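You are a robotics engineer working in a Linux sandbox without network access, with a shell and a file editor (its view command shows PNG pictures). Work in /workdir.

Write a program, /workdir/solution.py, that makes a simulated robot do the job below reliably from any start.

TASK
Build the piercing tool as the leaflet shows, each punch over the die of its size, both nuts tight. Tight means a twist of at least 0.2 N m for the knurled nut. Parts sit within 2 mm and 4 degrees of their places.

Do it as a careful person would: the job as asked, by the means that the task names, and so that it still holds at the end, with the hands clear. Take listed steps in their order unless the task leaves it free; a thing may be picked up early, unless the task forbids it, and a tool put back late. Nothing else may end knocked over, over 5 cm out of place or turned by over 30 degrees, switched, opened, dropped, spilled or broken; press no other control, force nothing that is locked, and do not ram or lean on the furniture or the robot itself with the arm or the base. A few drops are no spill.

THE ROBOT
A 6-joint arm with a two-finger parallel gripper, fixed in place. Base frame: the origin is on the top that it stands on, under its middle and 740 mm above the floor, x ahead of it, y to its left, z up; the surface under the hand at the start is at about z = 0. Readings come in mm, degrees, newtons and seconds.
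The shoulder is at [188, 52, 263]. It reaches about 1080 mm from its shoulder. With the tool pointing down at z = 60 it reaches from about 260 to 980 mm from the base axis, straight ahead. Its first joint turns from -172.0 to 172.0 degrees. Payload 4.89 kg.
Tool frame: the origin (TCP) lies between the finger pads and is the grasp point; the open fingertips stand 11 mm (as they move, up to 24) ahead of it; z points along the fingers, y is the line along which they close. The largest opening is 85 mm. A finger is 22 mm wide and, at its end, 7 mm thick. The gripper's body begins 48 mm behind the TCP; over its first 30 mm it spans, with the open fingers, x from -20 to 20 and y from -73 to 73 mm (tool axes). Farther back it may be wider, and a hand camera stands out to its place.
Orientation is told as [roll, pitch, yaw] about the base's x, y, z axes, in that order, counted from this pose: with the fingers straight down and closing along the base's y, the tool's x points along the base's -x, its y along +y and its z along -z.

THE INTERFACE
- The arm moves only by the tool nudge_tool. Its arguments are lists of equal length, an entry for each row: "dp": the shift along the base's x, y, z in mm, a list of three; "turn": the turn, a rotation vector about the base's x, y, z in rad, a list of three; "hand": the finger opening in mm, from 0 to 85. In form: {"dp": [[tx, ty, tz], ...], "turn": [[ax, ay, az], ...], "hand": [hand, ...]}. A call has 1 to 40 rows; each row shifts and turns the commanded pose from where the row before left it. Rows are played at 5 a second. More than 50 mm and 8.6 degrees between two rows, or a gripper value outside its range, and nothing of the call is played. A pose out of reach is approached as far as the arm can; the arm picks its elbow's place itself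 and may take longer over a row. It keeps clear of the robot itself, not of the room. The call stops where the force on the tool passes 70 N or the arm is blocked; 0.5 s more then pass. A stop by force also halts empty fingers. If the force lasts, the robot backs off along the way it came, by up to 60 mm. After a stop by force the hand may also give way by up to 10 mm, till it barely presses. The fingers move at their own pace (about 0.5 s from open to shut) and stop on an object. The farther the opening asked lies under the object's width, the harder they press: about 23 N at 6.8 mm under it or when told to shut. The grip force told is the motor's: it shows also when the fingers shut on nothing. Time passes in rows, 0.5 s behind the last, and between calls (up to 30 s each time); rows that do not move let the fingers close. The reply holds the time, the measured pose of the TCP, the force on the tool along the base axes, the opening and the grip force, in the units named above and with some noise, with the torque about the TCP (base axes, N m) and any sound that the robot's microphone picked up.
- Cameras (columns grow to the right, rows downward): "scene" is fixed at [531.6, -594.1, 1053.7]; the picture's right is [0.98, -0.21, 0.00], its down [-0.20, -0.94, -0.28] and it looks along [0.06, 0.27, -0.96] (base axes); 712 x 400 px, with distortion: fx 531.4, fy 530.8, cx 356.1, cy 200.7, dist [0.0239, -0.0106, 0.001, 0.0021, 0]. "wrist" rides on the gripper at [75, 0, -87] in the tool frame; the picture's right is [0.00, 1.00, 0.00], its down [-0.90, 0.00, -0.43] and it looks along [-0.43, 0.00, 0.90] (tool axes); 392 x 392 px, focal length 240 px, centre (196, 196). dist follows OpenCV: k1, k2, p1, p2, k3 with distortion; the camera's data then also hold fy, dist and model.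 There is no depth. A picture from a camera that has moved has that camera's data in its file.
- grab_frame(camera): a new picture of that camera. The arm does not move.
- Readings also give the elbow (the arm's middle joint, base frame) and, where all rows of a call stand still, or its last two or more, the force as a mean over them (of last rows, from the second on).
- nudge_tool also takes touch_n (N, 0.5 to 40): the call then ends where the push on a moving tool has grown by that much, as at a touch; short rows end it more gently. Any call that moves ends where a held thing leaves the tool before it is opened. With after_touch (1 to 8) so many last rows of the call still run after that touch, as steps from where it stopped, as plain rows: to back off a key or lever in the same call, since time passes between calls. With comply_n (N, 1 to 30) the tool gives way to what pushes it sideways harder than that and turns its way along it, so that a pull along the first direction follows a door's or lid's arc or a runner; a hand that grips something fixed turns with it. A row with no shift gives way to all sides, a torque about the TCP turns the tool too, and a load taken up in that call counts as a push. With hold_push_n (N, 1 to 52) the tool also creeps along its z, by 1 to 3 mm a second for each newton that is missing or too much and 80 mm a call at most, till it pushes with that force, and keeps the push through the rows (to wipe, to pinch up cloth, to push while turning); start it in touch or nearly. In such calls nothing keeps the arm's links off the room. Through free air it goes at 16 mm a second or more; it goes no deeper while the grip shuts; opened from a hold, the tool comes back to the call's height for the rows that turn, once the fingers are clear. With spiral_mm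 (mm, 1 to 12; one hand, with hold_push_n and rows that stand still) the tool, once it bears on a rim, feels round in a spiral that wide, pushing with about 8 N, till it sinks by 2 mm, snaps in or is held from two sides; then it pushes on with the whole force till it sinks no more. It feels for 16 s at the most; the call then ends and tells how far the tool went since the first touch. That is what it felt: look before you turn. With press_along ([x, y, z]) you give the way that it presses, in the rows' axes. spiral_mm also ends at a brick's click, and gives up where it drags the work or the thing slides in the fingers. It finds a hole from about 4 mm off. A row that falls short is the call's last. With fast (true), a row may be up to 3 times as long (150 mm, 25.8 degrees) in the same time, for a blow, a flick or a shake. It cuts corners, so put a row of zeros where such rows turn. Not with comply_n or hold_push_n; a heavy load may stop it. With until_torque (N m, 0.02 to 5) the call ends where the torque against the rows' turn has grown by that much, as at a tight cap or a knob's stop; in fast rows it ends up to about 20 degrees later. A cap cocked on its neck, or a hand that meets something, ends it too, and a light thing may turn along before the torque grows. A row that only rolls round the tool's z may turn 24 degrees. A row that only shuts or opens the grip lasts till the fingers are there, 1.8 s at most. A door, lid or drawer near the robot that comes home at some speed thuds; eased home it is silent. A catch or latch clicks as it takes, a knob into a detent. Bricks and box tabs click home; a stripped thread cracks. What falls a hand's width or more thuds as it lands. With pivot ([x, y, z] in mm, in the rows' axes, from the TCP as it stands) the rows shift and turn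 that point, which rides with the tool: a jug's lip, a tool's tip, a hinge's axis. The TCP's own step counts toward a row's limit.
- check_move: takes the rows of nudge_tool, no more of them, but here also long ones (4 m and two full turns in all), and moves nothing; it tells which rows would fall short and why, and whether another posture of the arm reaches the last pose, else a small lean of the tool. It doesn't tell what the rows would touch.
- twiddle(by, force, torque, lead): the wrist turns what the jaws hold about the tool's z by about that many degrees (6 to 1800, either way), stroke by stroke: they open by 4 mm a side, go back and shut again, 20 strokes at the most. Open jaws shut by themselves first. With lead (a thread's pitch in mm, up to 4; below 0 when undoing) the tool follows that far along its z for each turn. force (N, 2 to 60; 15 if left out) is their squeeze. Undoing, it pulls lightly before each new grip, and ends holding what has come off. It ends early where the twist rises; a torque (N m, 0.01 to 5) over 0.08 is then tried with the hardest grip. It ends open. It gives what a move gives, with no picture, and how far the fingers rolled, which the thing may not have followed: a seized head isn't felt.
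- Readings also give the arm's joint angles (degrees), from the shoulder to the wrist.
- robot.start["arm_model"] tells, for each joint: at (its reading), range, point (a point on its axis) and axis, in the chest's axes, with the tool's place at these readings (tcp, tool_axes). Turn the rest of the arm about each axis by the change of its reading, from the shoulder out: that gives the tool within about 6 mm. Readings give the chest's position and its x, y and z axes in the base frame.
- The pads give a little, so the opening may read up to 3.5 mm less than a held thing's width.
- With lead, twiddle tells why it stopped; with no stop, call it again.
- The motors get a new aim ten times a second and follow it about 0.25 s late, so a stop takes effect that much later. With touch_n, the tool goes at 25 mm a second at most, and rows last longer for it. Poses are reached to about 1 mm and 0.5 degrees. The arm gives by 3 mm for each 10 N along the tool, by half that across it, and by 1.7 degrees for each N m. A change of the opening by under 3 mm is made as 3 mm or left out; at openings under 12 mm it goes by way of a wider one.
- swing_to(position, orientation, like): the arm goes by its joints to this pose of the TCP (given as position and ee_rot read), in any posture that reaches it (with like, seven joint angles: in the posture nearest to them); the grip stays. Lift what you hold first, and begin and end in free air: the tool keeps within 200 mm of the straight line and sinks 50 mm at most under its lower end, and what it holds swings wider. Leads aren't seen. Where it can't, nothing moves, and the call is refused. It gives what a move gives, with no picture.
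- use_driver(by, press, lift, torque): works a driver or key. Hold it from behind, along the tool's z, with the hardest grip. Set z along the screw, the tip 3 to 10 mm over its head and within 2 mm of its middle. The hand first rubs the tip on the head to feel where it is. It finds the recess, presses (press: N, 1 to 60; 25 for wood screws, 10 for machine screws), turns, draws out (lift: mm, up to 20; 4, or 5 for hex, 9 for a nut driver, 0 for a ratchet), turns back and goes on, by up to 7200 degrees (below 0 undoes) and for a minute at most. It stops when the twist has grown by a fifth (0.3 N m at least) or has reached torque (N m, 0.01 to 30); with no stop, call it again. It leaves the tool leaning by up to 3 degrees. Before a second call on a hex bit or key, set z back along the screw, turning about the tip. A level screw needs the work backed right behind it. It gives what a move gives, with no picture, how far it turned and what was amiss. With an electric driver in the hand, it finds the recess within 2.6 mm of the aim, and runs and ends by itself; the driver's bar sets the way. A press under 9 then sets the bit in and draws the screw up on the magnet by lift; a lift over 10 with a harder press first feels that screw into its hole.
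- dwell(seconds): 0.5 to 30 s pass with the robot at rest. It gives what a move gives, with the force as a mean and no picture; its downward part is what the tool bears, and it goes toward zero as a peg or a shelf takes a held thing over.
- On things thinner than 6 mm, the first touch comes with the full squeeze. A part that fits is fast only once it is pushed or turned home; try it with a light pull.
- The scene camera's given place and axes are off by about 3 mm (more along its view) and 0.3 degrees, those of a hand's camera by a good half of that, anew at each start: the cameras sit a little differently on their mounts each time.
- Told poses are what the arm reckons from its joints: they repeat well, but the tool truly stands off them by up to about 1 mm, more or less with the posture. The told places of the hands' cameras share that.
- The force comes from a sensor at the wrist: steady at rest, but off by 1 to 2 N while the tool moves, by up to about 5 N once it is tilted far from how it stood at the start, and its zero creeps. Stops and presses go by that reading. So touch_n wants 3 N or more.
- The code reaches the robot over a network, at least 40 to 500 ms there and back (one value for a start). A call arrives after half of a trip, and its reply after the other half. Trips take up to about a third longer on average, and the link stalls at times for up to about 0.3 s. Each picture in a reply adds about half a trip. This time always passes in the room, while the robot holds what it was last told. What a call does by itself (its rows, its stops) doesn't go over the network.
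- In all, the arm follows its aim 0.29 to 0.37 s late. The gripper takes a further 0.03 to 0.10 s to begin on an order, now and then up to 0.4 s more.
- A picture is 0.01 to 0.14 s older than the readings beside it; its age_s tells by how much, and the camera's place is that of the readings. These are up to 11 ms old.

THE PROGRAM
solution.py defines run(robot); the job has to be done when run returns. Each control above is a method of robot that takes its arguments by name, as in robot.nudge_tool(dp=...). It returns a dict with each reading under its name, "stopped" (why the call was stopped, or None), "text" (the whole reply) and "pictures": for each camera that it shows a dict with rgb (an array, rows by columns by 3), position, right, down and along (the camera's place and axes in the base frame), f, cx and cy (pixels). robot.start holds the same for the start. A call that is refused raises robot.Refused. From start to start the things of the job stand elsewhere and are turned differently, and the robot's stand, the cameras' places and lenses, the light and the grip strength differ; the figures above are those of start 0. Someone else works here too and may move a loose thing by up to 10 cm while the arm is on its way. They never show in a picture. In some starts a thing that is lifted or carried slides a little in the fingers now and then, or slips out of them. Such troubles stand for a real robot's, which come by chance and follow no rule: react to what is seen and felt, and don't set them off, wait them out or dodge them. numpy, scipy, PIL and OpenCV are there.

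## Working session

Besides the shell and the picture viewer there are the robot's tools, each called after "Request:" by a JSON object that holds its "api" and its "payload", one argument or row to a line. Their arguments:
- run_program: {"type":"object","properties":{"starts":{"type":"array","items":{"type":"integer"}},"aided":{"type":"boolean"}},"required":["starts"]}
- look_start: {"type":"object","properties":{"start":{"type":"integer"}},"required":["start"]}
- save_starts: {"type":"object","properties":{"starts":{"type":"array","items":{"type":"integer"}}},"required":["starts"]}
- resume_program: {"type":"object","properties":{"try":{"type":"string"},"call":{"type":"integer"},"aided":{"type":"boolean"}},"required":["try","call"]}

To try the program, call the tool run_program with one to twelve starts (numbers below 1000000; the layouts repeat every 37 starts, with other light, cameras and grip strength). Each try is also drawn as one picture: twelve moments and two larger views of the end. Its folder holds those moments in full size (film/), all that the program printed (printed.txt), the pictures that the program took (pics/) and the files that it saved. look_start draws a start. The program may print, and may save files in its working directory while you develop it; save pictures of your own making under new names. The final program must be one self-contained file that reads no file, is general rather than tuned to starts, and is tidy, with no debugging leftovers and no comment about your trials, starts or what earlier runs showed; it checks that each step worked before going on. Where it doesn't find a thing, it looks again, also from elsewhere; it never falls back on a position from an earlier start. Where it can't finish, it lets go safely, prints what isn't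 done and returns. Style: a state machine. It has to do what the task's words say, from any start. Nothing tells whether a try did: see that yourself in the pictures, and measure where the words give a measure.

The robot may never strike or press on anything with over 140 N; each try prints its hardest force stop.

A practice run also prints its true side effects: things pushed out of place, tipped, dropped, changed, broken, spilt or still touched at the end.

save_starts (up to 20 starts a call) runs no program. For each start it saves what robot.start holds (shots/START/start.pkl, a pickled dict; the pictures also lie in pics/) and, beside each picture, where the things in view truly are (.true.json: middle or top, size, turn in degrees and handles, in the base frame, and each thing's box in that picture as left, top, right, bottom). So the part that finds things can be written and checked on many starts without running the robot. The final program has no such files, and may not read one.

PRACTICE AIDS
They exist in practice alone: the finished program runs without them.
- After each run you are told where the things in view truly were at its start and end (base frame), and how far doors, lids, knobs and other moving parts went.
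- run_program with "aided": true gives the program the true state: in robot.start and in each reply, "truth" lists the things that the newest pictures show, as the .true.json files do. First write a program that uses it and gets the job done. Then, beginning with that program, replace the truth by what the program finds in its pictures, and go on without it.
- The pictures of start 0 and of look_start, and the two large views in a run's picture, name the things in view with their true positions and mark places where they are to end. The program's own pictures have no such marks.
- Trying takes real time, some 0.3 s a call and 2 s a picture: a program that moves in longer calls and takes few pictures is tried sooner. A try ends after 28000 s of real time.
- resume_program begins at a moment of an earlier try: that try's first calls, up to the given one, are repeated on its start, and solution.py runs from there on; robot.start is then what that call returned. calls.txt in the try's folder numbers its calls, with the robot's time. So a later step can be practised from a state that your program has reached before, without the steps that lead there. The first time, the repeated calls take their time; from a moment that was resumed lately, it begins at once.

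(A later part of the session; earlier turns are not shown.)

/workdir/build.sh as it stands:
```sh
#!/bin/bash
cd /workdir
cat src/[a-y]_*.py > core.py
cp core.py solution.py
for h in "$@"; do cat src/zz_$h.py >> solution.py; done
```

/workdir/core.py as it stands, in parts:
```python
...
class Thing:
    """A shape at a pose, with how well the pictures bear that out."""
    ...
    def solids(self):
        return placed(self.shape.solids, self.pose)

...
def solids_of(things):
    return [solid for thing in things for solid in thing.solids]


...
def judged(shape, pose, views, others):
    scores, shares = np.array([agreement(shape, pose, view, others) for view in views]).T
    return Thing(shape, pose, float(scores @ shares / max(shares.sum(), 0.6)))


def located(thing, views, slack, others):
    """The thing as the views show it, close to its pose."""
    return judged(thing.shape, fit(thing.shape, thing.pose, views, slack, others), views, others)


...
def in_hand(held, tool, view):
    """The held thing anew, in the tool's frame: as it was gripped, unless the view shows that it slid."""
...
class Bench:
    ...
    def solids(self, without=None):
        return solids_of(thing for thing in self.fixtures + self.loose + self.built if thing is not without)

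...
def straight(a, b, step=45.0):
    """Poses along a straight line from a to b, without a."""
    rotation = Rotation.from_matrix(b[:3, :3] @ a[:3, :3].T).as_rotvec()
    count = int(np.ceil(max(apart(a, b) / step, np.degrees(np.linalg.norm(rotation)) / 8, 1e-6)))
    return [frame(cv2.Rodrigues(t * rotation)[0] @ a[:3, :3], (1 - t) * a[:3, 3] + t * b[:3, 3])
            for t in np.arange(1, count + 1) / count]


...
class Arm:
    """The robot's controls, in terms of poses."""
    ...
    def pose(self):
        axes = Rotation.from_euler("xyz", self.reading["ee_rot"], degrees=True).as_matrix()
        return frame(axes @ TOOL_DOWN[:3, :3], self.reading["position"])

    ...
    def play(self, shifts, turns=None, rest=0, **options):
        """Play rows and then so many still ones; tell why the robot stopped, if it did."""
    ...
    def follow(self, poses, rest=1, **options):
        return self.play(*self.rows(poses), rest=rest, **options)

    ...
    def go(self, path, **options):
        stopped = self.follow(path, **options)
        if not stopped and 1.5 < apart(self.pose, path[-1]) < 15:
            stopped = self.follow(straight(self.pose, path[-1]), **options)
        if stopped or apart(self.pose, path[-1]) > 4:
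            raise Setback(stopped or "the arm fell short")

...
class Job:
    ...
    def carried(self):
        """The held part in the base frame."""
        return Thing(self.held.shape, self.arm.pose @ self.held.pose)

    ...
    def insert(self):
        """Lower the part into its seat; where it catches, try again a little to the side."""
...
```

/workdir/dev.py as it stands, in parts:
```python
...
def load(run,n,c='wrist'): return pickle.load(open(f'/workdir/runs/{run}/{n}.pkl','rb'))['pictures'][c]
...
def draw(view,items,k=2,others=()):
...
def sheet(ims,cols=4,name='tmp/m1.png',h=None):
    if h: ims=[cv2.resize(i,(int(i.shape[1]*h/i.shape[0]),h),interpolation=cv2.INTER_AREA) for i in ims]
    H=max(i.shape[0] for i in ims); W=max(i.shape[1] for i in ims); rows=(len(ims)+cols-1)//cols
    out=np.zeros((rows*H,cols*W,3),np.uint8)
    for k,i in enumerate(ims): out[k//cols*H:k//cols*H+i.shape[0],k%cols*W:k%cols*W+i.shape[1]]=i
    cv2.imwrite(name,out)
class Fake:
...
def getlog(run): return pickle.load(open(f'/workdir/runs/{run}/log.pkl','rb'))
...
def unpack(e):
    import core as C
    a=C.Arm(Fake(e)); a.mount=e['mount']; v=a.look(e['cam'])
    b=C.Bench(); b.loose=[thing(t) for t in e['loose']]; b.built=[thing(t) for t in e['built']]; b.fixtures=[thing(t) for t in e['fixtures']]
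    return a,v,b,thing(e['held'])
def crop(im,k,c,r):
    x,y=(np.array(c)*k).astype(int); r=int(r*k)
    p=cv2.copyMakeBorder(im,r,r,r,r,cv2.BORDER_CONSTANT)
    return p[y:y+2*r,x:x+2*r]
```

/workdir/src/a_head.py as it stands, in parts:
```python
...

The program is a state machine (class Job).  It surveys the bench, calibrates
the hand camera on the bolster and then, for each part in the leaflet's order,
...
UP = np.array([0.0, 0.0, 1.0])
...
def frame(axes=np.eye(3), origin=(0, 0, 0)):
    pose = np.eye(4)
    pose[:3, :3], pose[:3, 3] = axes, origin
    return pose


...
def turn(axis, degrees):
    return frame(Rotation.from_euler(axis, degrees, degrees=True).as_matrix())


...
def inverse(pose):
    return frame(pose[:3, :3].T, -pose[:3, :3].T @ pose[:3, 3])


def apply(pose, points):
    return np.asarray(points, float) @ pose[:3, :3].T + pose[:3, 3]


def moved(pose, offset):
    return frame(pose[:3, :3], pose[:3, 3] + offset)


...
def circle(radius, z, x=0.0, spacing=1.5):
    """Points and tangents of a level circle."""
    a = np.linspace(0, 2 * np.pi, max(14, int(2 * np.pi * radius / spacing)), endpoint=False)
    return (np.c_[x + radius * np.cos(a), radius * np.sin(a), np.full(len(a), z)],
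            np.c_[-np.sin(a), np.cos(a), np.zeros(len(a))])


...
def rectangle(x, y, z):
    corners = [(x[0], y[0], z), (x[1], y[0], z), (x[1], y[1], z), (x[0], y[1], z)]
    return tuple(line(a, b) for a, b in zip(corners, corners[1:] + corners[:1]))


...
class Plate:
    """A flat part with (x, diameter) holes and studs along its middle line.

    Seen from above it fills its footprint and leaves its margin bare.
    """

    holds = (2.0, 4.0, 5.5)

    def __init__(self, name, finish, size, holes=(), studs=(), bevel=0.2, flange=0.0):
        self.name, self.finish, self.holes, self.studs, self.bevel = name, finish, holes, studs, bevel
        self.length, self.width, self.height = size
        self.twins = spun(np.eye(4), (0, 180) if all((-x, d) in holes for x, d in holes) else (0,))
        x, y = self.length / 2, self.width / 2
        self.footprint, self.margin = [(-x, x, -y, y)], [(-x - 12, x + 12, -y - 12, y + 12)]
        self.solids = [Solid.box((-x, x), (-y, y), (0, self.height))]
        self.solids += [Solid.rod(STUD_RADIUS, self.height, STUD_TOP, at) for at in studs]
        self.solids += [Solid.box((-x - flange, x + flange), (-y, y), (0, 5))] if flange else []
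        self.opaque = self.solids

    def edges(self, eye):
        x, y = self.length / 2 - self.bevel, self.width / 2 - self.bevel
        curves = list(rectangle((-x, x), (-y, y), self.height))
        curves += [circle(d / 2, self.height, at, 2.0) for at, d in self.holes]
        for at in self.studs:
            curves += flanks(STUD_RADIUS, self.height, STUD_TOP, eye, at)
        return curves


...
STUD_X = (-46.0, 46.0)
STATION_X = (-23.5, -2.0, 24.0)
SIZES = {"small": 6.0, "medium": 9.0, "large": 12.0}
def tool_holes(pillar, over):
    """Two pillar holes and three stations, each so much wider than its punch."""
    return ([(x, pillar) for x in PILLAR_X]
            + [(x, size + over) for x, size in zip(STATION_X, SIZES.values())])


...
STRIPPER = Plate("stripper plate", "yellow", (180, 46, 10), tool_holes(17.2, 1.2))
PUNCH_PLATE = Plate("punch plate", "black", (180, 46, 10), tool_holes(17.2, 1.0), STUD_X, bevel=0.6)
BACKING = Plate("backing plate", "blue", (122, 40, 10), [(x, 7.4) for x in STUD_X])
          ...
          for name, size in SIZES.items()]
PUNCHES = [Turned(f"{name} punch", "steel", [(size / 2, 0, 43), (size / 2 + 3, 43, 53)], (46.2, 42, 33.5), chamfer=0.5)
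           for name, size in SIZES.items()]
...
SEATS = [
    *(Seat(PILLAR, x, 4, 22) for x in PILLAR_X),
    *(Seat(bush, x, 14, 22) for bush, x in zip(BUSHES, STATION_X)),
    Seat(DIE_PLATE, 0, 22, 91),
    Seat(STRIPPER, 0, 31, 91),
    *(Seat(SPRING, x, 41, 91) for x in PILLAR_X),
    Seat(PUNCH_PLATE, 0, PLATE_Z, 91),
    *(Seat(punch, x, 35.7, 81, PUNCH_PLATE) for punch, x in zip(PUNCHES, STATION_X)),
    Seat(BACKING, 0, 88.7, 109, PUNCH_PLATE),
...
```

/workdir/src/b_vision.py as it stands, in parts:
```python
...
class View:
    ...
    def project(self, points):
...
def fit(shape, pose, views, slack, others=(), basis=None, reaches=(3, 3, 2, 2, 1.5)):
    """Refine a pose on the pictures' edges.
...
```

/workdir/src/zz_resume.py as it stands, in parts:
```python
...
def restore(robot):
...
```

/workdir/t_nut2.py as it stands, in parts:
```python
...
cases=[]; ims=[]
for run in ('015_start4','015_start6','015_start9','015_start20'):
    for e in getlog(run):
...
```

View /workdir/tmp/m1.png

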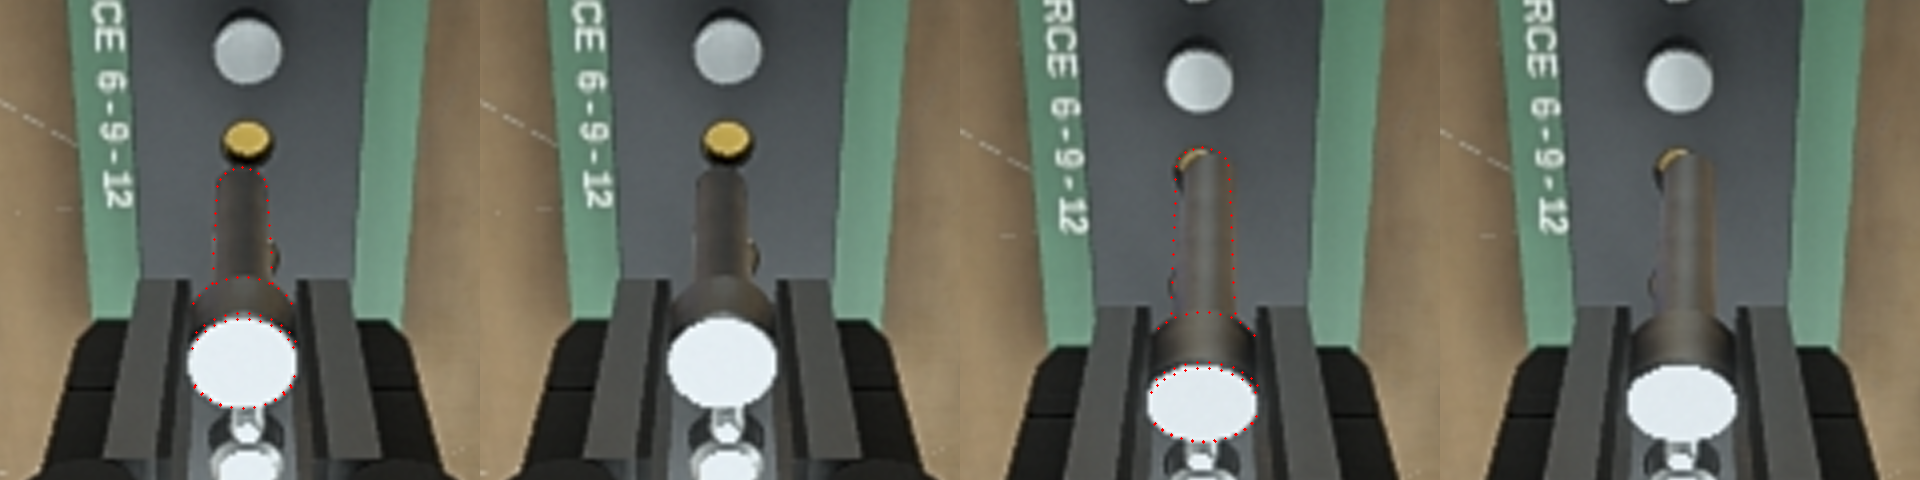

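```bash
cd /workdir && cat t_pecks.py; python t_pecks.py 015; for s in 4 6 9 20; do echo "-- $s"; sed -n '/== 11/,/== 15/p' runs/015_start$s/trace.txt | grep -E "aim|insert|check|nudge \[" | cut -c1-170; done
```

```text
import sys,re,glob,collections
S=collections.defaultdict(list)
for pat in sys.argv[1:]:
  for f in sorted(glob.glob(f'runs/{pat}*/trace.txt')):
    name=None;n=0
    for l in open(f):
        if l.startswith('=='): name=' '.join(l.split()[2:-2])
        if l.startswith('  aim'): n=0
        if re.match(r'\s+#\d+ nudge \[\d',l): n+=1
        if l.startswith('  insert'): S[name].append(str(n))
        if l.startswith('  !! insert'): S[name].append('X')
for k,v in S.items(): print(f'{k:16s}',' '.join(v))
guide pillar     1 1 1 1 1 1 1 1 1 1 1 1 1 1
small die bush   1 1 3 1 1 1
medium die bush  1 1 1 1 1 1
large die bush   1 1 2 1 1 1
die plate        1 1 1 1 1
stripper plate   1 1 1 1 1
die spring       1 1 1 1 1 1 1 2 1 1
punch plate      1 1 1 1 1
small punch      1 1 1 1 1
medium punch     X X X 1 1 1 1
large punch      1 1 1 1
backing plate    1 1 1 1
knurled nut      1 1 1 1 X 1 1 1
-- 4
      #227 nudge [] pos [784.7, -240.5, 109.3] F [-0.4, -0.4, 0.4] o 0.0 g 20.0  | stopped in row 1: the held thing left the tool 
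  !! aim #225-227 t=370.1: stopped in row 1: the held thing left the tool; the commanded pose is now the me 
  aim #239-242 held 0.62 d [-0.4 -0.  -0.3] 0.3 err [ 0.4 -0.4  0.7] tilt 0.3/1 | [plate 0.52 [ 451.5 -329.7   70.9]]
      #244 nudge [8] pos [428.2, -329.8, 106.9] F [-0.2, -0.6, 1.8] o 12.0 g 25.6  | stopped in row 18: touch 
  insert #242-244 short 0.6
  check #247-248 [punch 0.83 [ 428.6 -330.1   35.8]] [plate 0.75 [ 451.1 -330.    70.9]] err [ 0.7 -0.2 -0.7] tilt 0.1/1
  aim #254-257 held 0.60 d [ 0.2 -0.1  0.1] 0.2 err [ 0.1 -0.5 -0.7] tilt 0.4/1 | [plate 0.53 [ 451.7 -329.8   70.9]]
      #259 nudge [8] pos [449.5, -329.9, 106.3] F [0.0, -0.5, 1.7] o 14.8 g 25.7  | stopped in row 21: touch 
  insert #257-259 short -0.1
  check #262-263 [punch 0.84 [ 449.6 -330.    35.8]] [plate 0.75 [ 451.  -329.8   70.9]] err [ 0.6  0.  -0.7] tilt 0.1/0
  aim #269-272 held 0.66 d [ 0.  -0.1 -0. ] 0.0 err [ 0.4  0.1 -0.7] tilt 0.5/1 | [plate 0.59 [ 451.5 -329.9   70.9]]
      #274 nudge [8] pos [475.8, -330.0, 106.9] F [-0.2, 0.0, 1.5] o 18.0 g 25.8  | stopped in row 21: touch 
  insert #272-274 short -0.0
  check #277-278 [punch 0.85 [ 475.9 -330.    35.8]] [plate 0.79 [ 450.6 -329.7   70.9]] err [ 0.9  0.  -0.7] tilt 0.1/1
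  aim #284-287 held 0.78 d [ 0.3 -0.2  3.4] 0.4 err [-0.4  0.3  0.1] tilt 0.4/0 | [plate 0.56 [ 451.3 -330.6   70.9]]
      #289 nudge [8] pos [451.4, -330.6, 118.0] F [0.0, -0.2, -1.1] o 40.0 g 25.4  | stopped in row 14: touch 
  insert #287-289 short 0.7
  check #292-293 [plate 0.86 [ 451.6 -330.5   88.9]] [plate 0.26 [ 451.1 -329.9   70.9]] err [-0.4  0.5 -0.1] tilt 0.1/0
-- 6
  aim #245-248 held 0.55 d [-0.2  0.2  0.1] 0.2 err [ 0.2 -0.5 -0.6] tilt 0.5/1 | [plate 0.65 [ 549.3 -330.8   70.8]]
      #250 nudge [8] pos [525.6, -330.8, 106.8] F [0.3, -0.1, 0.6] o 11.9 g 30.7  | stopped in row 21: touch 
  insert #248-250 short 0.3
  check #253-254 [punch 0.72 [ 526.1 -330.8   35.8]] [plate 0.72 [ 549.2 -330.7   70.8]] err [ 0.1  0.2 -0.7] tilt 0.0/0
  aim #260-263 held 0.55 d [ 0.1  0.1 -0.1] 0.1 err [0.4 0.4 0.4] tilt 0.1/1 | [plate 0.47 [ 549.7 -330.6   70.8]]
      #265 nudge [8] pos [548.0, -330.9, 107.1] F [0.0, -0.3, 1.0] o 14.9 g 30.7  | stopped in row 20: touch 
  insert #263-265 short 0.2
  check #268-269 [punch 0.77 [ 547.8 -330.7   35.8]] [plate 0.66 [ 549.5 -330.8   70.8]] err [-0.2 -0.7 -0.7] tilt 0.0/0
  aim #275-278 held 0.64 d [ 0.2  0.1 -0. ] 0.2 err [ 0.5 -0.1  0.5] tilt 0.5/0 | [plate 0.49 [ 549.2 -330.9   70.8]]
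      #280 nudge [8] pos [571.9, -330.9, 108.3] F [-0.2, 0.1, 1.2] o 18.2 g 29.6  | stopped in row 20: touch 
  insert #278-280 short 0.4
  check #283-284 [punch 0.77 [ 574.2 -330.9   35.8]] [plate 0.68 [ 548.1 -330.9   70.9]] err [ 0.2 -0.9 -0.7] tilt 0.0/0
  aim #290-293 held 0.74 d [-0.1  0.5  0.1] 0.3 err [-0.4 -0.2  1.2] tilt 0.1/1 | [plate 0.56 [ 549.4 -331.4   70.9]]
      #295 nudge [8] pos [549.4, -331.6, 114.9] F [-0.3, 0.5, -1.6] o 39.9 g 30.8  | stopped in row 14: touch 
  insert #293-295 short 1.5
  check #298-299 [plate 0.87 [ 549.5 -331.4   88.8]] [plate 0.23 [ 549.6 -330.8   70.8]] err [-0.5 -0.4 -0.2] tilt 0.0/0
-- 9
  aim #227-230 held 0.45 d [-0.8 -0.1 -0.5] 0.6 err [-0.3 -0.6  0.2] tilt 0.8/1 | [plate 0.68 [ 551.2 -330.7   70.9]]
      #232 nudge [8] pos [527.2, -330.3, 106.8] F [0.9, 0.4, 1.8] o 11.9 g 43.2  | stopped in row 20: touch 
  insert #230-232 short 0.5
  check #235-236 [punch 0.64 [ 527.5 -330.    35.9]] [plate 0.68 [ 551.5 -330.5   70.9]] err [ 0.5  0.1 -0.6] tilt 0.1/1
  aim #242-245 held 0.48 d [-0.3 -0.1 -0.3] 0.2 err [ 0.3 -0.5  0.7] tilt 0.2/1 | [plate 0.68 [ 551.4 -330.6   70.9]]
      #247 nudge [8] pos [549.6, -330.9, 107.2] F [0.9, 0.2, 1.1] o 14.9 g 42.8  | stopped in row 20: touch 
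  insert #245-247 short 0.5
  check #250-251 [punch 0.62 [ 549.  -330.1   35.9]] [plate 0.74 [ 551.4 -330.6   70.9]] err [ 0.  -0.1 -0.6] tilt 0.1/0
  aim #257-260 held 0.50 d [-0.3 -0.2 -0.2] 0.3 err [ 0.6 -0.9  0.2] tilt 0.4/0 | [plate 0.61 [ 551.6 -330.7   71. ]]
  aim #260-260 
      #264 nudge [4] pos [570.1, -481.4, 70.3] F [1.3, 0.4, 1.0] o 18.2 g 42.7  | stopped in row 24: touch 
  aim #273-276 held 0.51 d [-0.4 -0.1 -0.1] 0.3 err [-0.4 -0.1  0.2] tilt 0.4/1 | [plate 0.62 [ 551.7 -330.4   71. ]]
      #278 nudge [8] pos [576.5, -330.6, 107.4] F [0.9, 0.4, 1.3] o 18.2 g 40.8  | stopped in row 20: touch 
  insert #276-278 short 0.5
  check #281-282 [punch 0.65 [ 575.3 -330.1   35.9]] [plate 0.78 [ 552.2 -330.    71. ]] err [ 0.3 -0.1 -0.6] tilt 0.1/1
  aim #288-291 held 0.74 d [ 0.1 -0.5  0.4] 0.0 err [1.2 0.1 0.6] tilt 0.3/1 | [plate 0.56 [ 552.1 -331.2   71. ]]
      #293 nudge [8] pos [552.1, -331.5, 115.0] F [0.3, 1.1, -2.2] o 39.9 g 42.5  | stopped in row 15: touch 
  insert #291-293 short 1.1
  check #296-297 [plate 0.76 [ 551.8 -331.    88.9]] [plate 0.29 [ 551.7 -330.5   71. ]] err [ 0.8  0.  -0.1] tilt 0.1/0
-- 20
  aim #231-234 held 0.54 d [ 0.1 -0.1  0.1] 0.1 err [-1.4  0.6 -0.1] tilt 0.4/0 | [plate 0.67 [ 549.8 -329.9   71. ]]
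      #236 nudge [8] pos [525.7, -329.6, 107.3] F [-0.6, -0.2, 1.2] o 12.0 g 43.9  | stopped in row 20: touch 
  insert #234-236 short 0.3
  check #239-240 [punch 0.70 [ 526.5 -330.3   35.9]] [plate 0.69 [ 550.3 -330.1   71. ]] err [-0.5 -0.2 -0.6] tilt 0.1/1
  aim #246-249 held 0.57 d [-0.8 -0.1 -0.4] 0.5 err [-1.4  0.3  0.7] tilt 1.1/1 | [plate 0.68 [ 550.2 -330.1   71. ]]
      #251 nudge [8] pos [548.7, -330.3, 107.6] F [0.4, 0.4, 0.9] o 14.8 g 43.6  | stopped in row 20: touch 
  insert #249-251 short 0.5
  check #254-255 [punch 0.69 [ 547.5 -330.4   35.9]] [plate 0.74 [ 550.  -330.5   71. ]] err [-0.5 -0.4 -0.6] tilt 0.1/0
  aim #261-264 held 0.60 d [-0.4  0.1 -0.1] 0.3 err [-0.8  0.4  0.2] tilt 0.4/1 | [plate 0.59 [ 550.3 -330.4   71. ]]
      #266 nudge [8] pos [572.0, -329.5, 108.9] F [-0.3, -0.1, 1.0] o 18.1 g 42.7  | stopped in row 21: touch 
  insert #264-266 short 0.1
  check #269-270 [punch 0.69 [ 574.2 -330.3   35.9]] [plate 0.69 [ 550.5 -330.3   71.1]] err [-0.8 -0.3 -0.6] tilt 0.1/1
  aim #276-279 held 0.77 d [-0.1  0.3  0. ] 0.3 err [0.8 0.2 1.1] tilt 0.4/0 | [plate 0.54 [ 550.6 -330.4   71.1]]
      #281 nudge [8] pos [551.3, -330.2, 115.0] F [0.2, -0.3, -1.6] o 40.0 g 43.5  | stopped in row 15: touch 
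  insert #279-281 short 1.2
  check #284-285 [plate 0.80 [ 550.6 -330.6   89. ]] [plate 0.28 [ 550.5 -330.    71.1]] err [-0.4  0.4 -0. ] tilt 0.1/0
```

```bash
cd /workdir && cat > tmp/v2.py <<'E'
import sys; sys.path.insert(0,'/workdir')
from dev import *; import core as C
np.set_printoptions(precision=2,suppress=True)
L=getlog('016_start0'); e=L[0]
a,v,b,h=unpack(e); h2=C.in_hand(h,a.pose,v); print(h2.pose)
host=[t for t in b.built if t.shape is C.PUNCH_PLATE][0]
P=a.pose@h2.pose
seen=C.located(host,[v],C.SEATED,b.solids(host)+C.Thing(h.shape,P).solids); print(seen.pose,seen.score)
hole=C.apply(seen.pose,(-2,0,10)); print('hole',hole,'foot',P[:3,3], 'tool',a.pose[:3,3])
im=draw(v,[(h.shape,P),(host.shape,seen.pose)],8,)
c=v.project(hole); sheet([crop(im,8,c,45),crop(draw(v,[],8),8,c,45)],2)
M=pickle.load(open('runs/016_start0/moves.pkl','rb'))
for m in M[:14]:
    A=C.Arm(Fake({'state':m})); F=A.pose@h2.pose
    print(m['n'],m['ee_rot'],F[:3,3]-hole,m['ft_force'],m['moment'])
M=pickle.load(open('runs/015_start0/moves.pkl','rb'))
for m in M:
  if 327<m['n']<334:
    A=C.Arm(Fake({'state':m})); F=A.pose@h2.pose
    print(m['n'],m['ee_rot'],F[:3,3]-hole,m['ft_force'],m['moment'])
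print(m['text'])
E
python tmp/v2.py
```

```text
[[-1.    0.   -0.    0.18]
 [ 0.    1.    0.   -0.07]
 [ 0.    0.   -1.   70.47]
 [ 0.    0.    0.    1.  ]]
[[   1.      0.      0.    549.82]
 [  -0.      1.      0.   -330.89]
 [  -0.     -0.      1.     70.6 ]
 [   0.      0.      0.      1.  ]] 0.4751059767658812
hole [ 547.85 -330.89   80.6 ] foot [ 547.75 -331.94  101.84] tool [ 548.3 -331.5  172.3]
329 [0.1, -0.4, 0.0] [-2.24  0.24  1.83] [-0.1, 0.0, -0.3] [0.0, -0.01, 0.01]
330 [0.1, -0.4, 0.0] [-2.24  0.24 -1.47] [-0.3, 0.7, 5.1] [0.05, 0.1, 0.01]
331 [-0.3, 0.2, -0.5] [-2.88 -0.45  0.53] [-0.4, 0.3, -0.5] [-0.05, -0.05, 0.01]
332 [-0.3, 0.3, -0.5] [-2.1  -0.65 -1.77] [-1.0, 1.1, 7.3] [0.02, 0.04, 0.0]
333 [0.1, -0.3, 0.0] [-0.96  0.74 -0.67] [-0.1, -0.1, -0.7] [0.02, 0.0, 0.0]
334 [0.1, -0.5, 0.0] [-0.82  0.44 -1.57] [0.9, 1.0, 8.8] [0.1, 0.07, -0.01]
335 [-0.2, 0.3, 0.0] [-1.7  -0.03 -1.47] [0.1, -0.3, -0.5] [0.04, 0.03, 0.0]
336 [-0.3, 0.2, 0.0] [-0.78 -0.65 -1.97] [0.3, 0.9, 11.1] [0.1, 0.08, -0.02]
337 [0.2, 0.1, -0.5] [-1.45  0.67 -1.87] [-0.3, 0.4, 2.1] [-0.02, 0.02, 0.0]
338 [0.2, -0.1, -0.5] [-1.21  0.37 -1.97] [0.3, 1.1, 11.2] [0.07, 0.04, 0.01]
339 [0.2, -0.1, 0.0] [-0.41  0.17 -1.87] [-0.1, 0.2, 3.9] [0.05, 0.04, -0.01]
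340 [0.1, -0.3, 0.0] [ 0.34 -0.26 -2.07] [0.5, -0.2, 13.3] [0.02, 0.05, -0.01]
341 [0.3, -0.1, 0.0] [ 0.09  1.09 -1.97] [-0.3, 0.2, 4.4] [0.1, 0.08, 0.0]
342 [0.1, -0.3, 0.0] [ 1.64 -0.16 -2.47] [1.1, 0.5, 14.9] [0.08, 0.02, -0.01]
328 [0.1, -0.3, 0.0] [0.74 0.34 4.93] [0.3, 0.3, -0.5] [-0.06, 0.05, 0.01]
329 [-0.3, 0.2, 0.0] [-0.58 -0.15 -1.67] [0.3, 0.1, 0.4] [-0.05, 0.0, 0.0]
330 [0.2, -0.3, 0.0] [-0.26  0.47  1.13] [0.2, -0.2, -1.2] [0.01, 0.03, -0.01]
331 [-0.3, -0.2, -0.5] [-0.49  0.45 -3.17] [-0.1, 0.3, -0.6] [-0.03, -0.01, 0.0]
332 [0.3, 0.2, 0.0] [ 0.02  0.59 -0.07] [0.0, 0.2, -1.1] [-0.03, 0.0, 0.0]
333 [-0.4, -0.3, 0.0] [ 1.94  0.23 -5.37] [0.5, 0.0, 0.5] [-0.04, -0.02, 0.0]
clock: 662.4
position: [550.7, -201.1, 136.3]
ee_rot: [0.1, -0.9, 14.9]
ft_force: [-0.4, -0.6, -0.5]
moment: [0.06, -0.07, 0.0]
opening: 14.5
grip_force: 21.8
joint angles: [-37.3, 19.5, 0.0, 117.3, 137.4, 89.3, -52.2]
elbow: [177.2, -80.9, 663.9]
joints allow a turn about the tool's z of: [220.0, -120.0]
chest position: [0.2, -0.2, 262.9]
chest axes: [[1.0, 0.0, 0.0], [0.0, 1.0, 0.0], [0.0, 0.0, 1.0]]
```

View /workdir/tmp/m1.png

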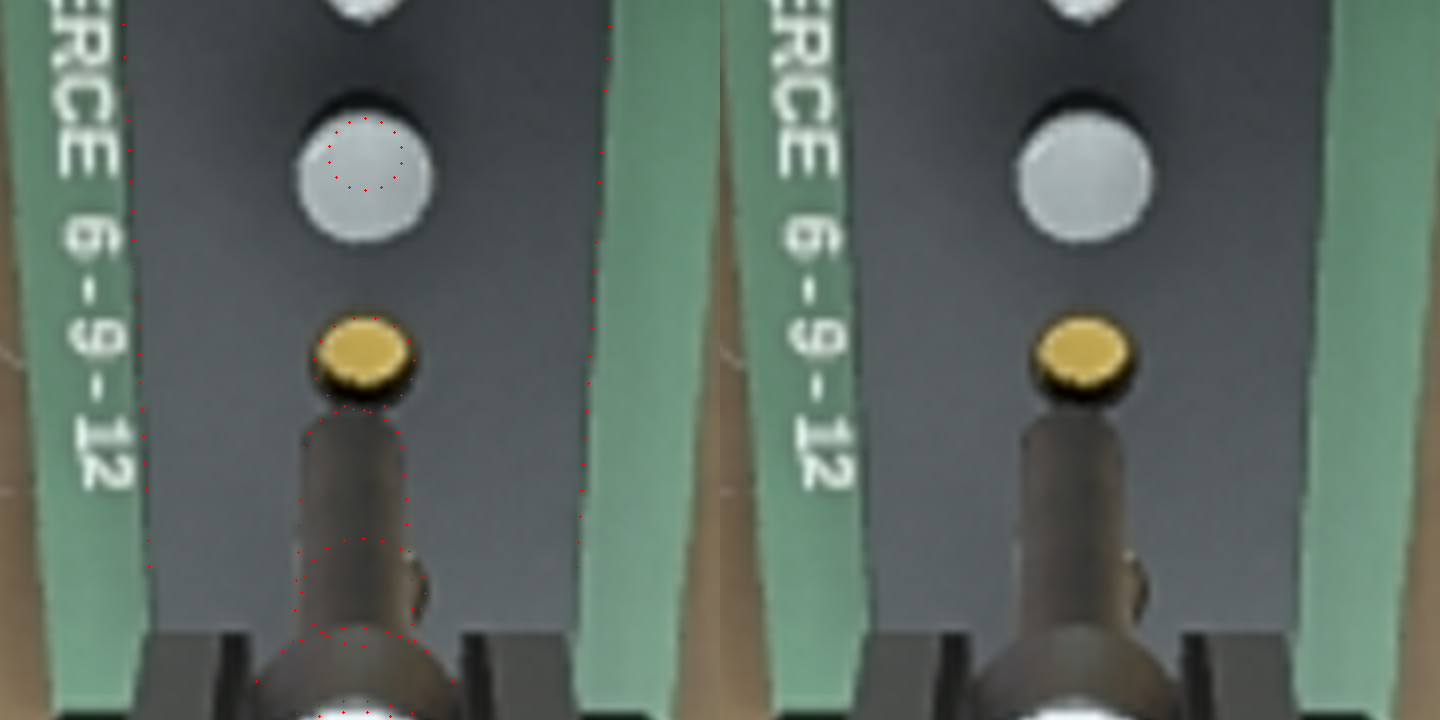

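```bash
cd /workdir && cat > t_pp.py <<'E'
from dev import *; import core as C, sys
np.set_printoptions(precision=2,suppress=True)
class Part:
    def __init__(s,curves,base): s.curves=curves; s.opaque=base.opaque[1:]; s.height=base.height
    def edges(s,eye): return s.curves
for run in ['015_start0','015_start4','015_start6','015_start9','015_start20']:
    L=getlog(run); V=[]
    for e in L:
        if e['cam']=='wrist' and 11<=len(e['built'])<=14 and e['tag'] in('aim','check'):
            a,v,b,h=unpack(e)
            if h and h.shape is C.BACKING: continue
            host=[t for t in b.built if t.shape is C.PUNCH_PLATE][0]
            extra=[C.Thing(h.shape,a.pose@h.pose)] if h else [C.Thing(C.SEATS[len(b.built)-1].shape,e['place'])]
            v.blockers+=C.solids_of(b.built[11:]+extra+b.built[1:3]); V.append(v)
    for bevel in (0.0,0.6):
        S=C.Plate('p','black',(180,46,10),C.tool_holes(17.2,1.0),C.STUD_X,bevel=bevel)
        p=C.fit(S,host.pose,V,(1,1,3,0.3,0.3,0.5),reaches=(3,3,2,2,1.5,1.5))
        print(run,len(V),bevel,p[:3,3],round(C.judged(S,p,V,()).score,3),'bolster z',b.built[0].pose[2,3].round(2))
    for name,c in [('rect',list(C.rectangle((-90,90),(-23,23),10))),('holes',[C.circle(d/2,10,x,1.0) for x,d in C.tool_holes(17.2,1.0)[2:]])]:
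        q=C.fit(Part(c,S),host.pose,V,(1,1,3,0.05,0.05,0.5),reaches=(3,3,2,2,1.5,1.5)); print('    ',name,q[:3,3],round(C.judged(Part(c,S),q,V,()).score,2))
E
python t_pp.py
```

```text
015_start0 6 0.0 [ 550.   -330.92   68.98] 0.792 bolster z -0.18
015_start0 6 0.6 [ 549.34 -330.89   71.01] 0.677 bolster z -0.18
     rect [ 550.02 -330.91   68.96] 0.82
     holes [ 549.72 -330.86   69.48] 0.68
015_start4 7 0.0 [ 451.93 -329.89   68.78] 0.785 bolster z 0.14
015_start4 7 0.6 [ 451.06 -329.84   71.39] 0.729 bolster z 0.14
     rect [ 451.82 -329.88   68.71] 0.82
     holes [ 451.57 -329.94   69.56] 0.78
015_start6 7 0.0 [ 550.05 -330.93   68.37] 0.803 bolster z 0.06
015_start6 7 0.6 [ 549.19 -330.85   70.8 ] 0.703 bolster z 0.06
     rect [ 550.01 -330.94   68.25] 0.82
     holes [ 550.23 -330.76   68.22] 0.74
015_start9 8 0.0 [ 551.16 -330.36   68.55] 0.769 bolster z 0.16
015_start9 8 0.6 [ 551.66 -330.44   70.77] 0.679 bolster z 0.16
     rect [ 551.16 -330.35   68.49] 0.85
     holes [ 551.47 -330.47   70.3 ] 0.53
015_start20 7 0.0 [ 549.86 -329.98   68.79] 0.778 bolster z 0.23
015_start20 7 0.6 [ 550.41 -330.24   71.73] 0.736 bolster z 0.23
     rect [ 549.86 -329.98   68.7 ] 0.85
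     holes [ 549.85 -329.58   68.14] 0.53
```

```bash
cd /workdir && cat > t_pp2.py <<'E'
from dev import *; import core as C, sys
np.set_printoptions(precision=2,suppress=True)
class Part:
    def __init__(s,curves,opaque,h): s.curves=curves; s.opaque=opaque; s.height=h
    def edges(s,eye): return s.curves
LOGS={r:getlog(r) for r in ['015_start0','015_start4','015_start6','015_start9','015_start20']}
for shape,nb,h,holes in [(C.BOLSTER,(1,3),22,C.tool_holes(17,9)),(C.DIE_PLATE,(7,7),9,C.tool_holes(17.2,9.4)),(C.STRIPPER,(8,10),10,C.tool_holes(17.2,1.2)),(C.PUNCH_PLATE,(11,14),8,C.tool_holes(17.2,1.0)),(C.BACKING,(15,17),10,[])]:
  print(shape.name); R=[]
  for run,L in LOGS.items():
    V=[]
    for e in L:
        n=len(e['built'])
        if e['cam']=='wrist' and (nb[0]<=n<=nb[1] and e['tag'] in('aim','check','calibrate') or (n==nb[0]-1 and e['tag']=='check')):
            a,v,b,hd=unpack(e)
            if hd and isinstance(hd.shape,C.Plate): continue
            if n>=nb[0]: host=[t for t in b.built if t.shape is shape][0]
            if e['tag']=='calibrate': continue
            extra=[C.Thing(hd.shape,a.pose@hd.pose)] if hd else [C.Thing(C.SEATS[n-1].shape,e['place'])] if n>=nb[0] else []
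            if extra and isinstance(extra[0].shape,C.Plate): continue
            v.blockers+=C.solids_of(b.built[nb[0]:]+extra+b.built[1:3]); V.append(v)
    if not V or not any(len(e['built'])>=nb[0] for e in L): continue
    x,y=shape.length/2,shape.width/2
    S=Part(list(C.rectangle((-x,x),(-y,y),h)),shape.opaque[1:],h)
    p=C.fit(S,host.pose,V,(1,1,3,0.1,0.1,0.5),reaches=(3,3,2,2,1.5,1.5))
    out=[]
    for hx,d in holes[2:]:
        best=max((C.judged(H,C.fit(H,p,V,(1,.5,.01,.01,.01,.01),reaches=(2,2,1.5,1.5)),V,()) for H in [Part([C.circle(r,h,hx,0.7)],[],h) for r in d/2+np.arange(-0.9,1,0.15)]),key=lambda t:t.score)
        out.append(f"x {hx+(C.inverse(p)@best.pose)[0,3]:.2f} d {2*abs(best.shape.curves[0][0][:,1]).max():.1f} s {best.score:.2f}")
    print('  ',run,len(V),'top',round(p[2,3]+h-b.built[0].pose[2,3],2),round(C.judged(S,p,V,()).score,2),' | '.join(out))
E
python t_pp2.py
```

```text
bolster
   015_start0 6 top 21.41 0.88 x -23.82 d 14.4 s 0.90 | x -1.94 d 17.7 s 0.89 | x 24.08 d 21.0 s 0.88
   015_start4 6 top 21.25 0.85 x -23.82 d 14.4 s 0.86 | x -1.84 d 17.7 s 0.84 | x 24.06 d 21.0 s 0.84
   015_start6 6 top 21.37 0.9 x -24.04 d 13.8 s 0.90 | x -2.10 d 17.1 s 0.89 | x 23.86 d 20.4 s 0.84
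   015_start9 6 top 21.37 0.87 x -23.93 d 14.7 s 0.83 | x -1.83 d 17.7 s 0.82 | x 24.11 d 21.0 s 0.81
   015_start20 6 top 21.41 0.91 x -23.92 d 14.7 s 0.91 | x -1.83 d 17.7 s 0.88 | x 24.13 d 21.0 s 0.87
die plate
   015_start0 1 top 30.23 0.93 x -23.68 d 16.0 s 0.98 | x -1.61 d 19.0 s 0.97 | x 24.57 d 22.3 s 0.97
   015_start4 1 top 30.53 0.93 x -23.35 d 13.9 s 0.65 | x -1.69 d 16.9 s 0.69 | x 24.57 d 20.5 s 0.77
   015_start6 1 top 30.94 0.92 x -23.31 d 14.2 s 0.71 | x -1.93 d 16.9 s 0.73 | x 24.59 d 21.1 s 0.76
   015_start9 1 top 30.79 0.92 x -23.23 d 14.2 s 0.65 | x -1.83 d 16.9 s 0.69 | x 24.54 d 20.5 s 0.67
   015_start20 1 top 30.6 0.92 x -23.39 d 14.2 s 0.77 | x -1.94 d 17.2 s 0.75 | x 24.43 d 20.8 s 0.76
stripper plate
   015_start0 5 top 40.56 0.92 x -23.77 d 7.2 s 0.90 | x -1.73 d 10.2 s 0.88 | x 24.19 d 13.2 s 0.90
   015_start4 5 top 40.23 0.83 x -23.88 d 6.9 s 0.72 | x -1.84 d 9.9 s 0.74 | x 24.17 d 13.2 s 0.72
   015_start6 6 top 40.72 0.81 x -23.98 d 6.3 s 0.80 | x -1.77 d 9.3 s 0.84 | x 24.25 d 12.6 s 0.67
   015_start9 5 top 40.56 0.88 x -23.49 d 6.6 s 0.80 | x -1.53 d 9.9 s 0.83 | x 24.32 d 13.2 s 0.73
   015_start20 5 top 40.23 0.89 x -23.75 d 6.9 s 0.85 | x -1.84 d 10.5 s 0.80 | x 24.14 d 13.2 s 0.74
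punch plate
   015_start0 7 top 79.01 0.83 x -23.60 d 7.0 s 0.85 | x -1.84 d 10.3 s 0.64 | x 24.16 d 12.7 s 0.90
   015_start4 7 top 78.62 0.8 x -23.43 d 7.0 s 0.74 | x -1.71 d 10.3 s 0.68 | x 24.07 d 13.0 s 0.77
   015_start6 7 top 78.2 0.81 x -23.77 d 6.7 s 0.89 | x -1.81 d 9.4 s 0.86 | x 24.14 d 12.4 s 0.82
   015_start9 8 top 78.38 0.86 x -23.54 d 6.4 s 0.70 | x -1.68 d 8.8 s 0.65 | x 24.75 d 11.2 s 0.59
   015_start20 7 top 78.35 0.83 x -23.71 d 6.4 s 0.71 | x -1.77 d 8.8 s 0.69 | x 24.31 d 12.1 s 0.60
backing plate
   015_start4 10 top 98.92 0.63 
   015_start6 4 top 98.45 0.87 
   015_start9 7 top 98.3 0.68 
   015_start20 6 top 97.47 0.75 
```

```bash
cd /workdir && sed -i 's/(180, 46, 10), tool_holes(17.2, 1.0), STUD_X, bevel=0.6)/(180, 46, 8), tool_holes(17.2, 1.0), STUD_X)/; s/STATION_X = (-23.5, -2.0, 24.0)/STATION_X = (-23.8, -1.9, 24.1)/; s/(46.2, 42, 33.5), chamfer=0.5/(44.8, 42, 33.5), chamfer=0.5/; s/Seat(punch, x, 35.7, 81, PUNCH_PLATE)/Seat(punch, x, 35.7, 78.7, PUNCH_PLATE)/' src/a_head.py && python - <<'E'
import re
s=open('/workdir/src/a_head.py').read()
s=s.replace("studs=(), bevel=0.2, flange=0.0):\n        self.name, self.finish, self.holes, self.studs, self.bevel = name, finish, holes, studs, bevel","studs=(), flange=0.0):\n        self.name, self.finish, self.holes, self.studs = name, finish, holes, studs")
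s=s.replace("    holds = (2.0, 4.0, 5.5)\n","    holds, bevel = (2.0, 4.0, 5.5), 0.2\n")
open('/workdir/src/a_head.py','w').write(s)
E
cat > src/zz_probe.py <<'E'

def run(robot):
    tap, job, cfg = restore(robot); arm, seat = job.arm, job.seat
    rng = np.random.default_rng(1); np.set_printoptions(precision=2)
    base = job.place @ inverse(job.held.pose)
    R = {k: [] for k in 'ABCD'}
    for trial in range(28):
        mode = 'ABCD'[trial % 4]
        top = moved(base, [*rng.uniform(-40, 40, 2), 110]) @ turn('z', rng.uniform(-30, 30))
        foot = (top @ job.held.pose)[:3, 3]; err = lambda: (job.carried.pose[:3, 3] - foot)[:2]
        arm.go(straight(arm.pose, moved(top, [1, -1, 0])), rest=1)
        E = []
        arm.follow([top, moved(top, -16 * UP)], rest=2); E.append(err())
        for k in range(2):
            if mode == 'A': arm.follow([frame(top[:3, :3], np.r_[top[:2, 3], arm.pose[2, 3] - d]) for d in (1.5, 3, 4.5)], rest=2)
            if mode == 'B': arm.play([[*-err(), -1.5], [0, 0, -1.5], [0, 0, -1.5]], rest=2)
            if mode == 'C': arm.play([[0, 0, -1.5]] * 3, rest=2)
            if mode == 'D': arm.play([[*-0.6 * err(), -1.5], [0, 0, -1.5], [0, 0, -1.5]], rest=2)
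            E.append(err())
        R[mode].append(E)
    for k, v in R.items(): print(k, 'rms', np.sqrt((np.array(v) ** 2).mean(0)).ravel(), '\n', np.array(v).reshape(-1, 6))
E
./build.sh dev resume probe
```

```text
(no output)
```

Request:
{"api": "resume_program", "payload": {
  "try": "015_start0",
  "call": 327,
  "aided": true
}}

```text
start 0: the program ran to its end; ended at 712 s after 112 calls; force stops 0; side effects: punch medium is still touched; picture: runs/017_start0/film.png
truly, at the start (base frame, mm): guide pillar middle [750.0, -240.0, 48.0], turned 0.0 degrees; guide pillar middle [795.0, -240.0, 48.0], turned 0.0 degrees; small die bush middle [926.0, -433.0, 9.0], turned -23.0 degrees; medium die bush middle [771.0, -297.0, 9.0], turned -175.0 degrees; large die bush middle [906.0, -186.0, 9.0], turned -30.0 degrees; die plate middle [270.0, -298.0, 15.0], turned 0.0 degrees; stripper plate middle [272.0, -445.0, 15.0], turned 3.0 degrees; die spring middle [701.0, -448.0, 15.0], turned 85.0 degrees; die spring middle [606.0, -140.0, 15.0], turned -159.0 degrees; punch plate middle [270.0, -224.0, 29.0], turned 0.0 degrees; small punch middle [885.0, -240.0, 31.0], turned 0.0 degrees; medium punch middle [660.0, -498.0, 27.0], turned -105.0 degrees; large punch middle [816.0, -395.0, 27.0], turned -152.0 degrees; backing plate middle [503.0, -465.0, 5.0], turned -121.0 degrees; knurled nut middle [677.0, -232.0, 9.0], turned 14.0 degrees; knurled nut middle [724.0, -301.0, 9.0], turned -60.0 degrees
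truly, at the end (base frame, mm): guide pillar middle [622.0, -330.0, 48.0], turned -14.0 degrees; guide pillar middle [478.0, -330.0, 48.0], turned -30.0 degrees; die plate middle [550.0, -330.0, 27.0], turned 0.0 degrees; stripper plate middle [550.0, -330.0, 36.0], turned 0.0 degrees; punch plate middle [550.0, -330.0, 90.0], turned 0.0 degrees; small punch middle [526.0, -330.0, 63.0], turned -28.0 degrees; medium punch middle [527.0, -309.0, 144.0], turned -152.0 degrees; large punch middle [816.0, -395.0, 27.0], turned -152.0 degrees; backing plate middle [503.0, -465.0, 5.0], turned -121.0 degrees; knurled nut middle [677.0, -232.0, 9.0], turned 14.0 degrees; knurled nut middle [724.0, -301.0, 9.0], turned -60.0 degrees; tool bolster middle [550.0, -330.0, 11.0], turned 0.0 degrees; piercing tool leaflet middle [648.0, -10.0, 133.0], turned -1.0 degrees
A rms [0.42 0.34 0.4  0.46 0.47 0.42] 
 [[-0.84 -0.28  0.06 -0.68  0.61  0.65]
 [-0.46 -0.24  0.44  0.46  0.53  0.26]
 [ 0.06 -0.43  0.67 -0.48 -0.34  0.47]
 [-0.13  0.02 -0.23  0.12  0.88  0.52]
 [-0.35  0.33  0.44 -0.67  0.13  0.33]
 [ 0.36  0.43  0.47  0.11 -0.03  0.31]
 [-0.2  -0.42 -0.14  0.29 -0.04  0.19]]
B rms [0.52 0.54 0.46 0.33 0.22 0.35] 
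 [[ 0.67 -0.49 -0.44 -0.06 -0.14 -0.26]
 [ 0.46 -0.55 -0.46 -0.27  0.44  0.33]
 [-0.71  0.62  0.09 -0.68  0.09 -0.08]
 [-0.36 -0.76  0.54  0.24 -0.06 -0.06]
 [-0.62  0.55  0.58 -0.25 -0.12 -0.15]
 [-0.41  0.12  0.59 -0.28 -0.21 -0.18]
 [ 0.16  0.42  0.26  0.22 -0.24 -0.78]]
C rms [0.29 0.37 0.32 0.45 0.35 0.5 ] 
 [[ 0.34  0.18  0.34  0.08  0.14  0.18]
 [ 0.11 -0.13 -0.09 -0.23  0.11 -0.03]
 [-0.03 -0.43  0.17 -0.53  0.17 -0.63]
 [-0.25 -0.28 -0.05 -0.58  0.05 -0.28]
 [ 0.15 -0.52  0.45 -0.72  0.35 -0.92]
 [ 0.6  -0.33  0.6  -0.33  0.8  -0.43]
 [ 0.09 -0.52  0.07 -0.3   0.19 -0.42]]
D rms [0.51 0.35 0.27 0.34 0.22 0.3 ] 
 [[ 0.1  -0.18  0.4  -0.28 -0.   -0.28]
 [ 0.16 -0.42  0.31 -0.25  0.31 -0.25]
 [-0.26 -0.63 -0.36 -0.63 -0.16  0.47]
 [-0.05  0.2   0.17  0.17 -0.15  0.3 ]
 [-1.12 -0.17  0.08 -0.47  0.18 -0.37]
 [-0.08  0.22  0.22  0.12  0.22  0.22]
 [ 0.7  -0.38 -0.24 -0.06 -0.34 -0.06]]
```

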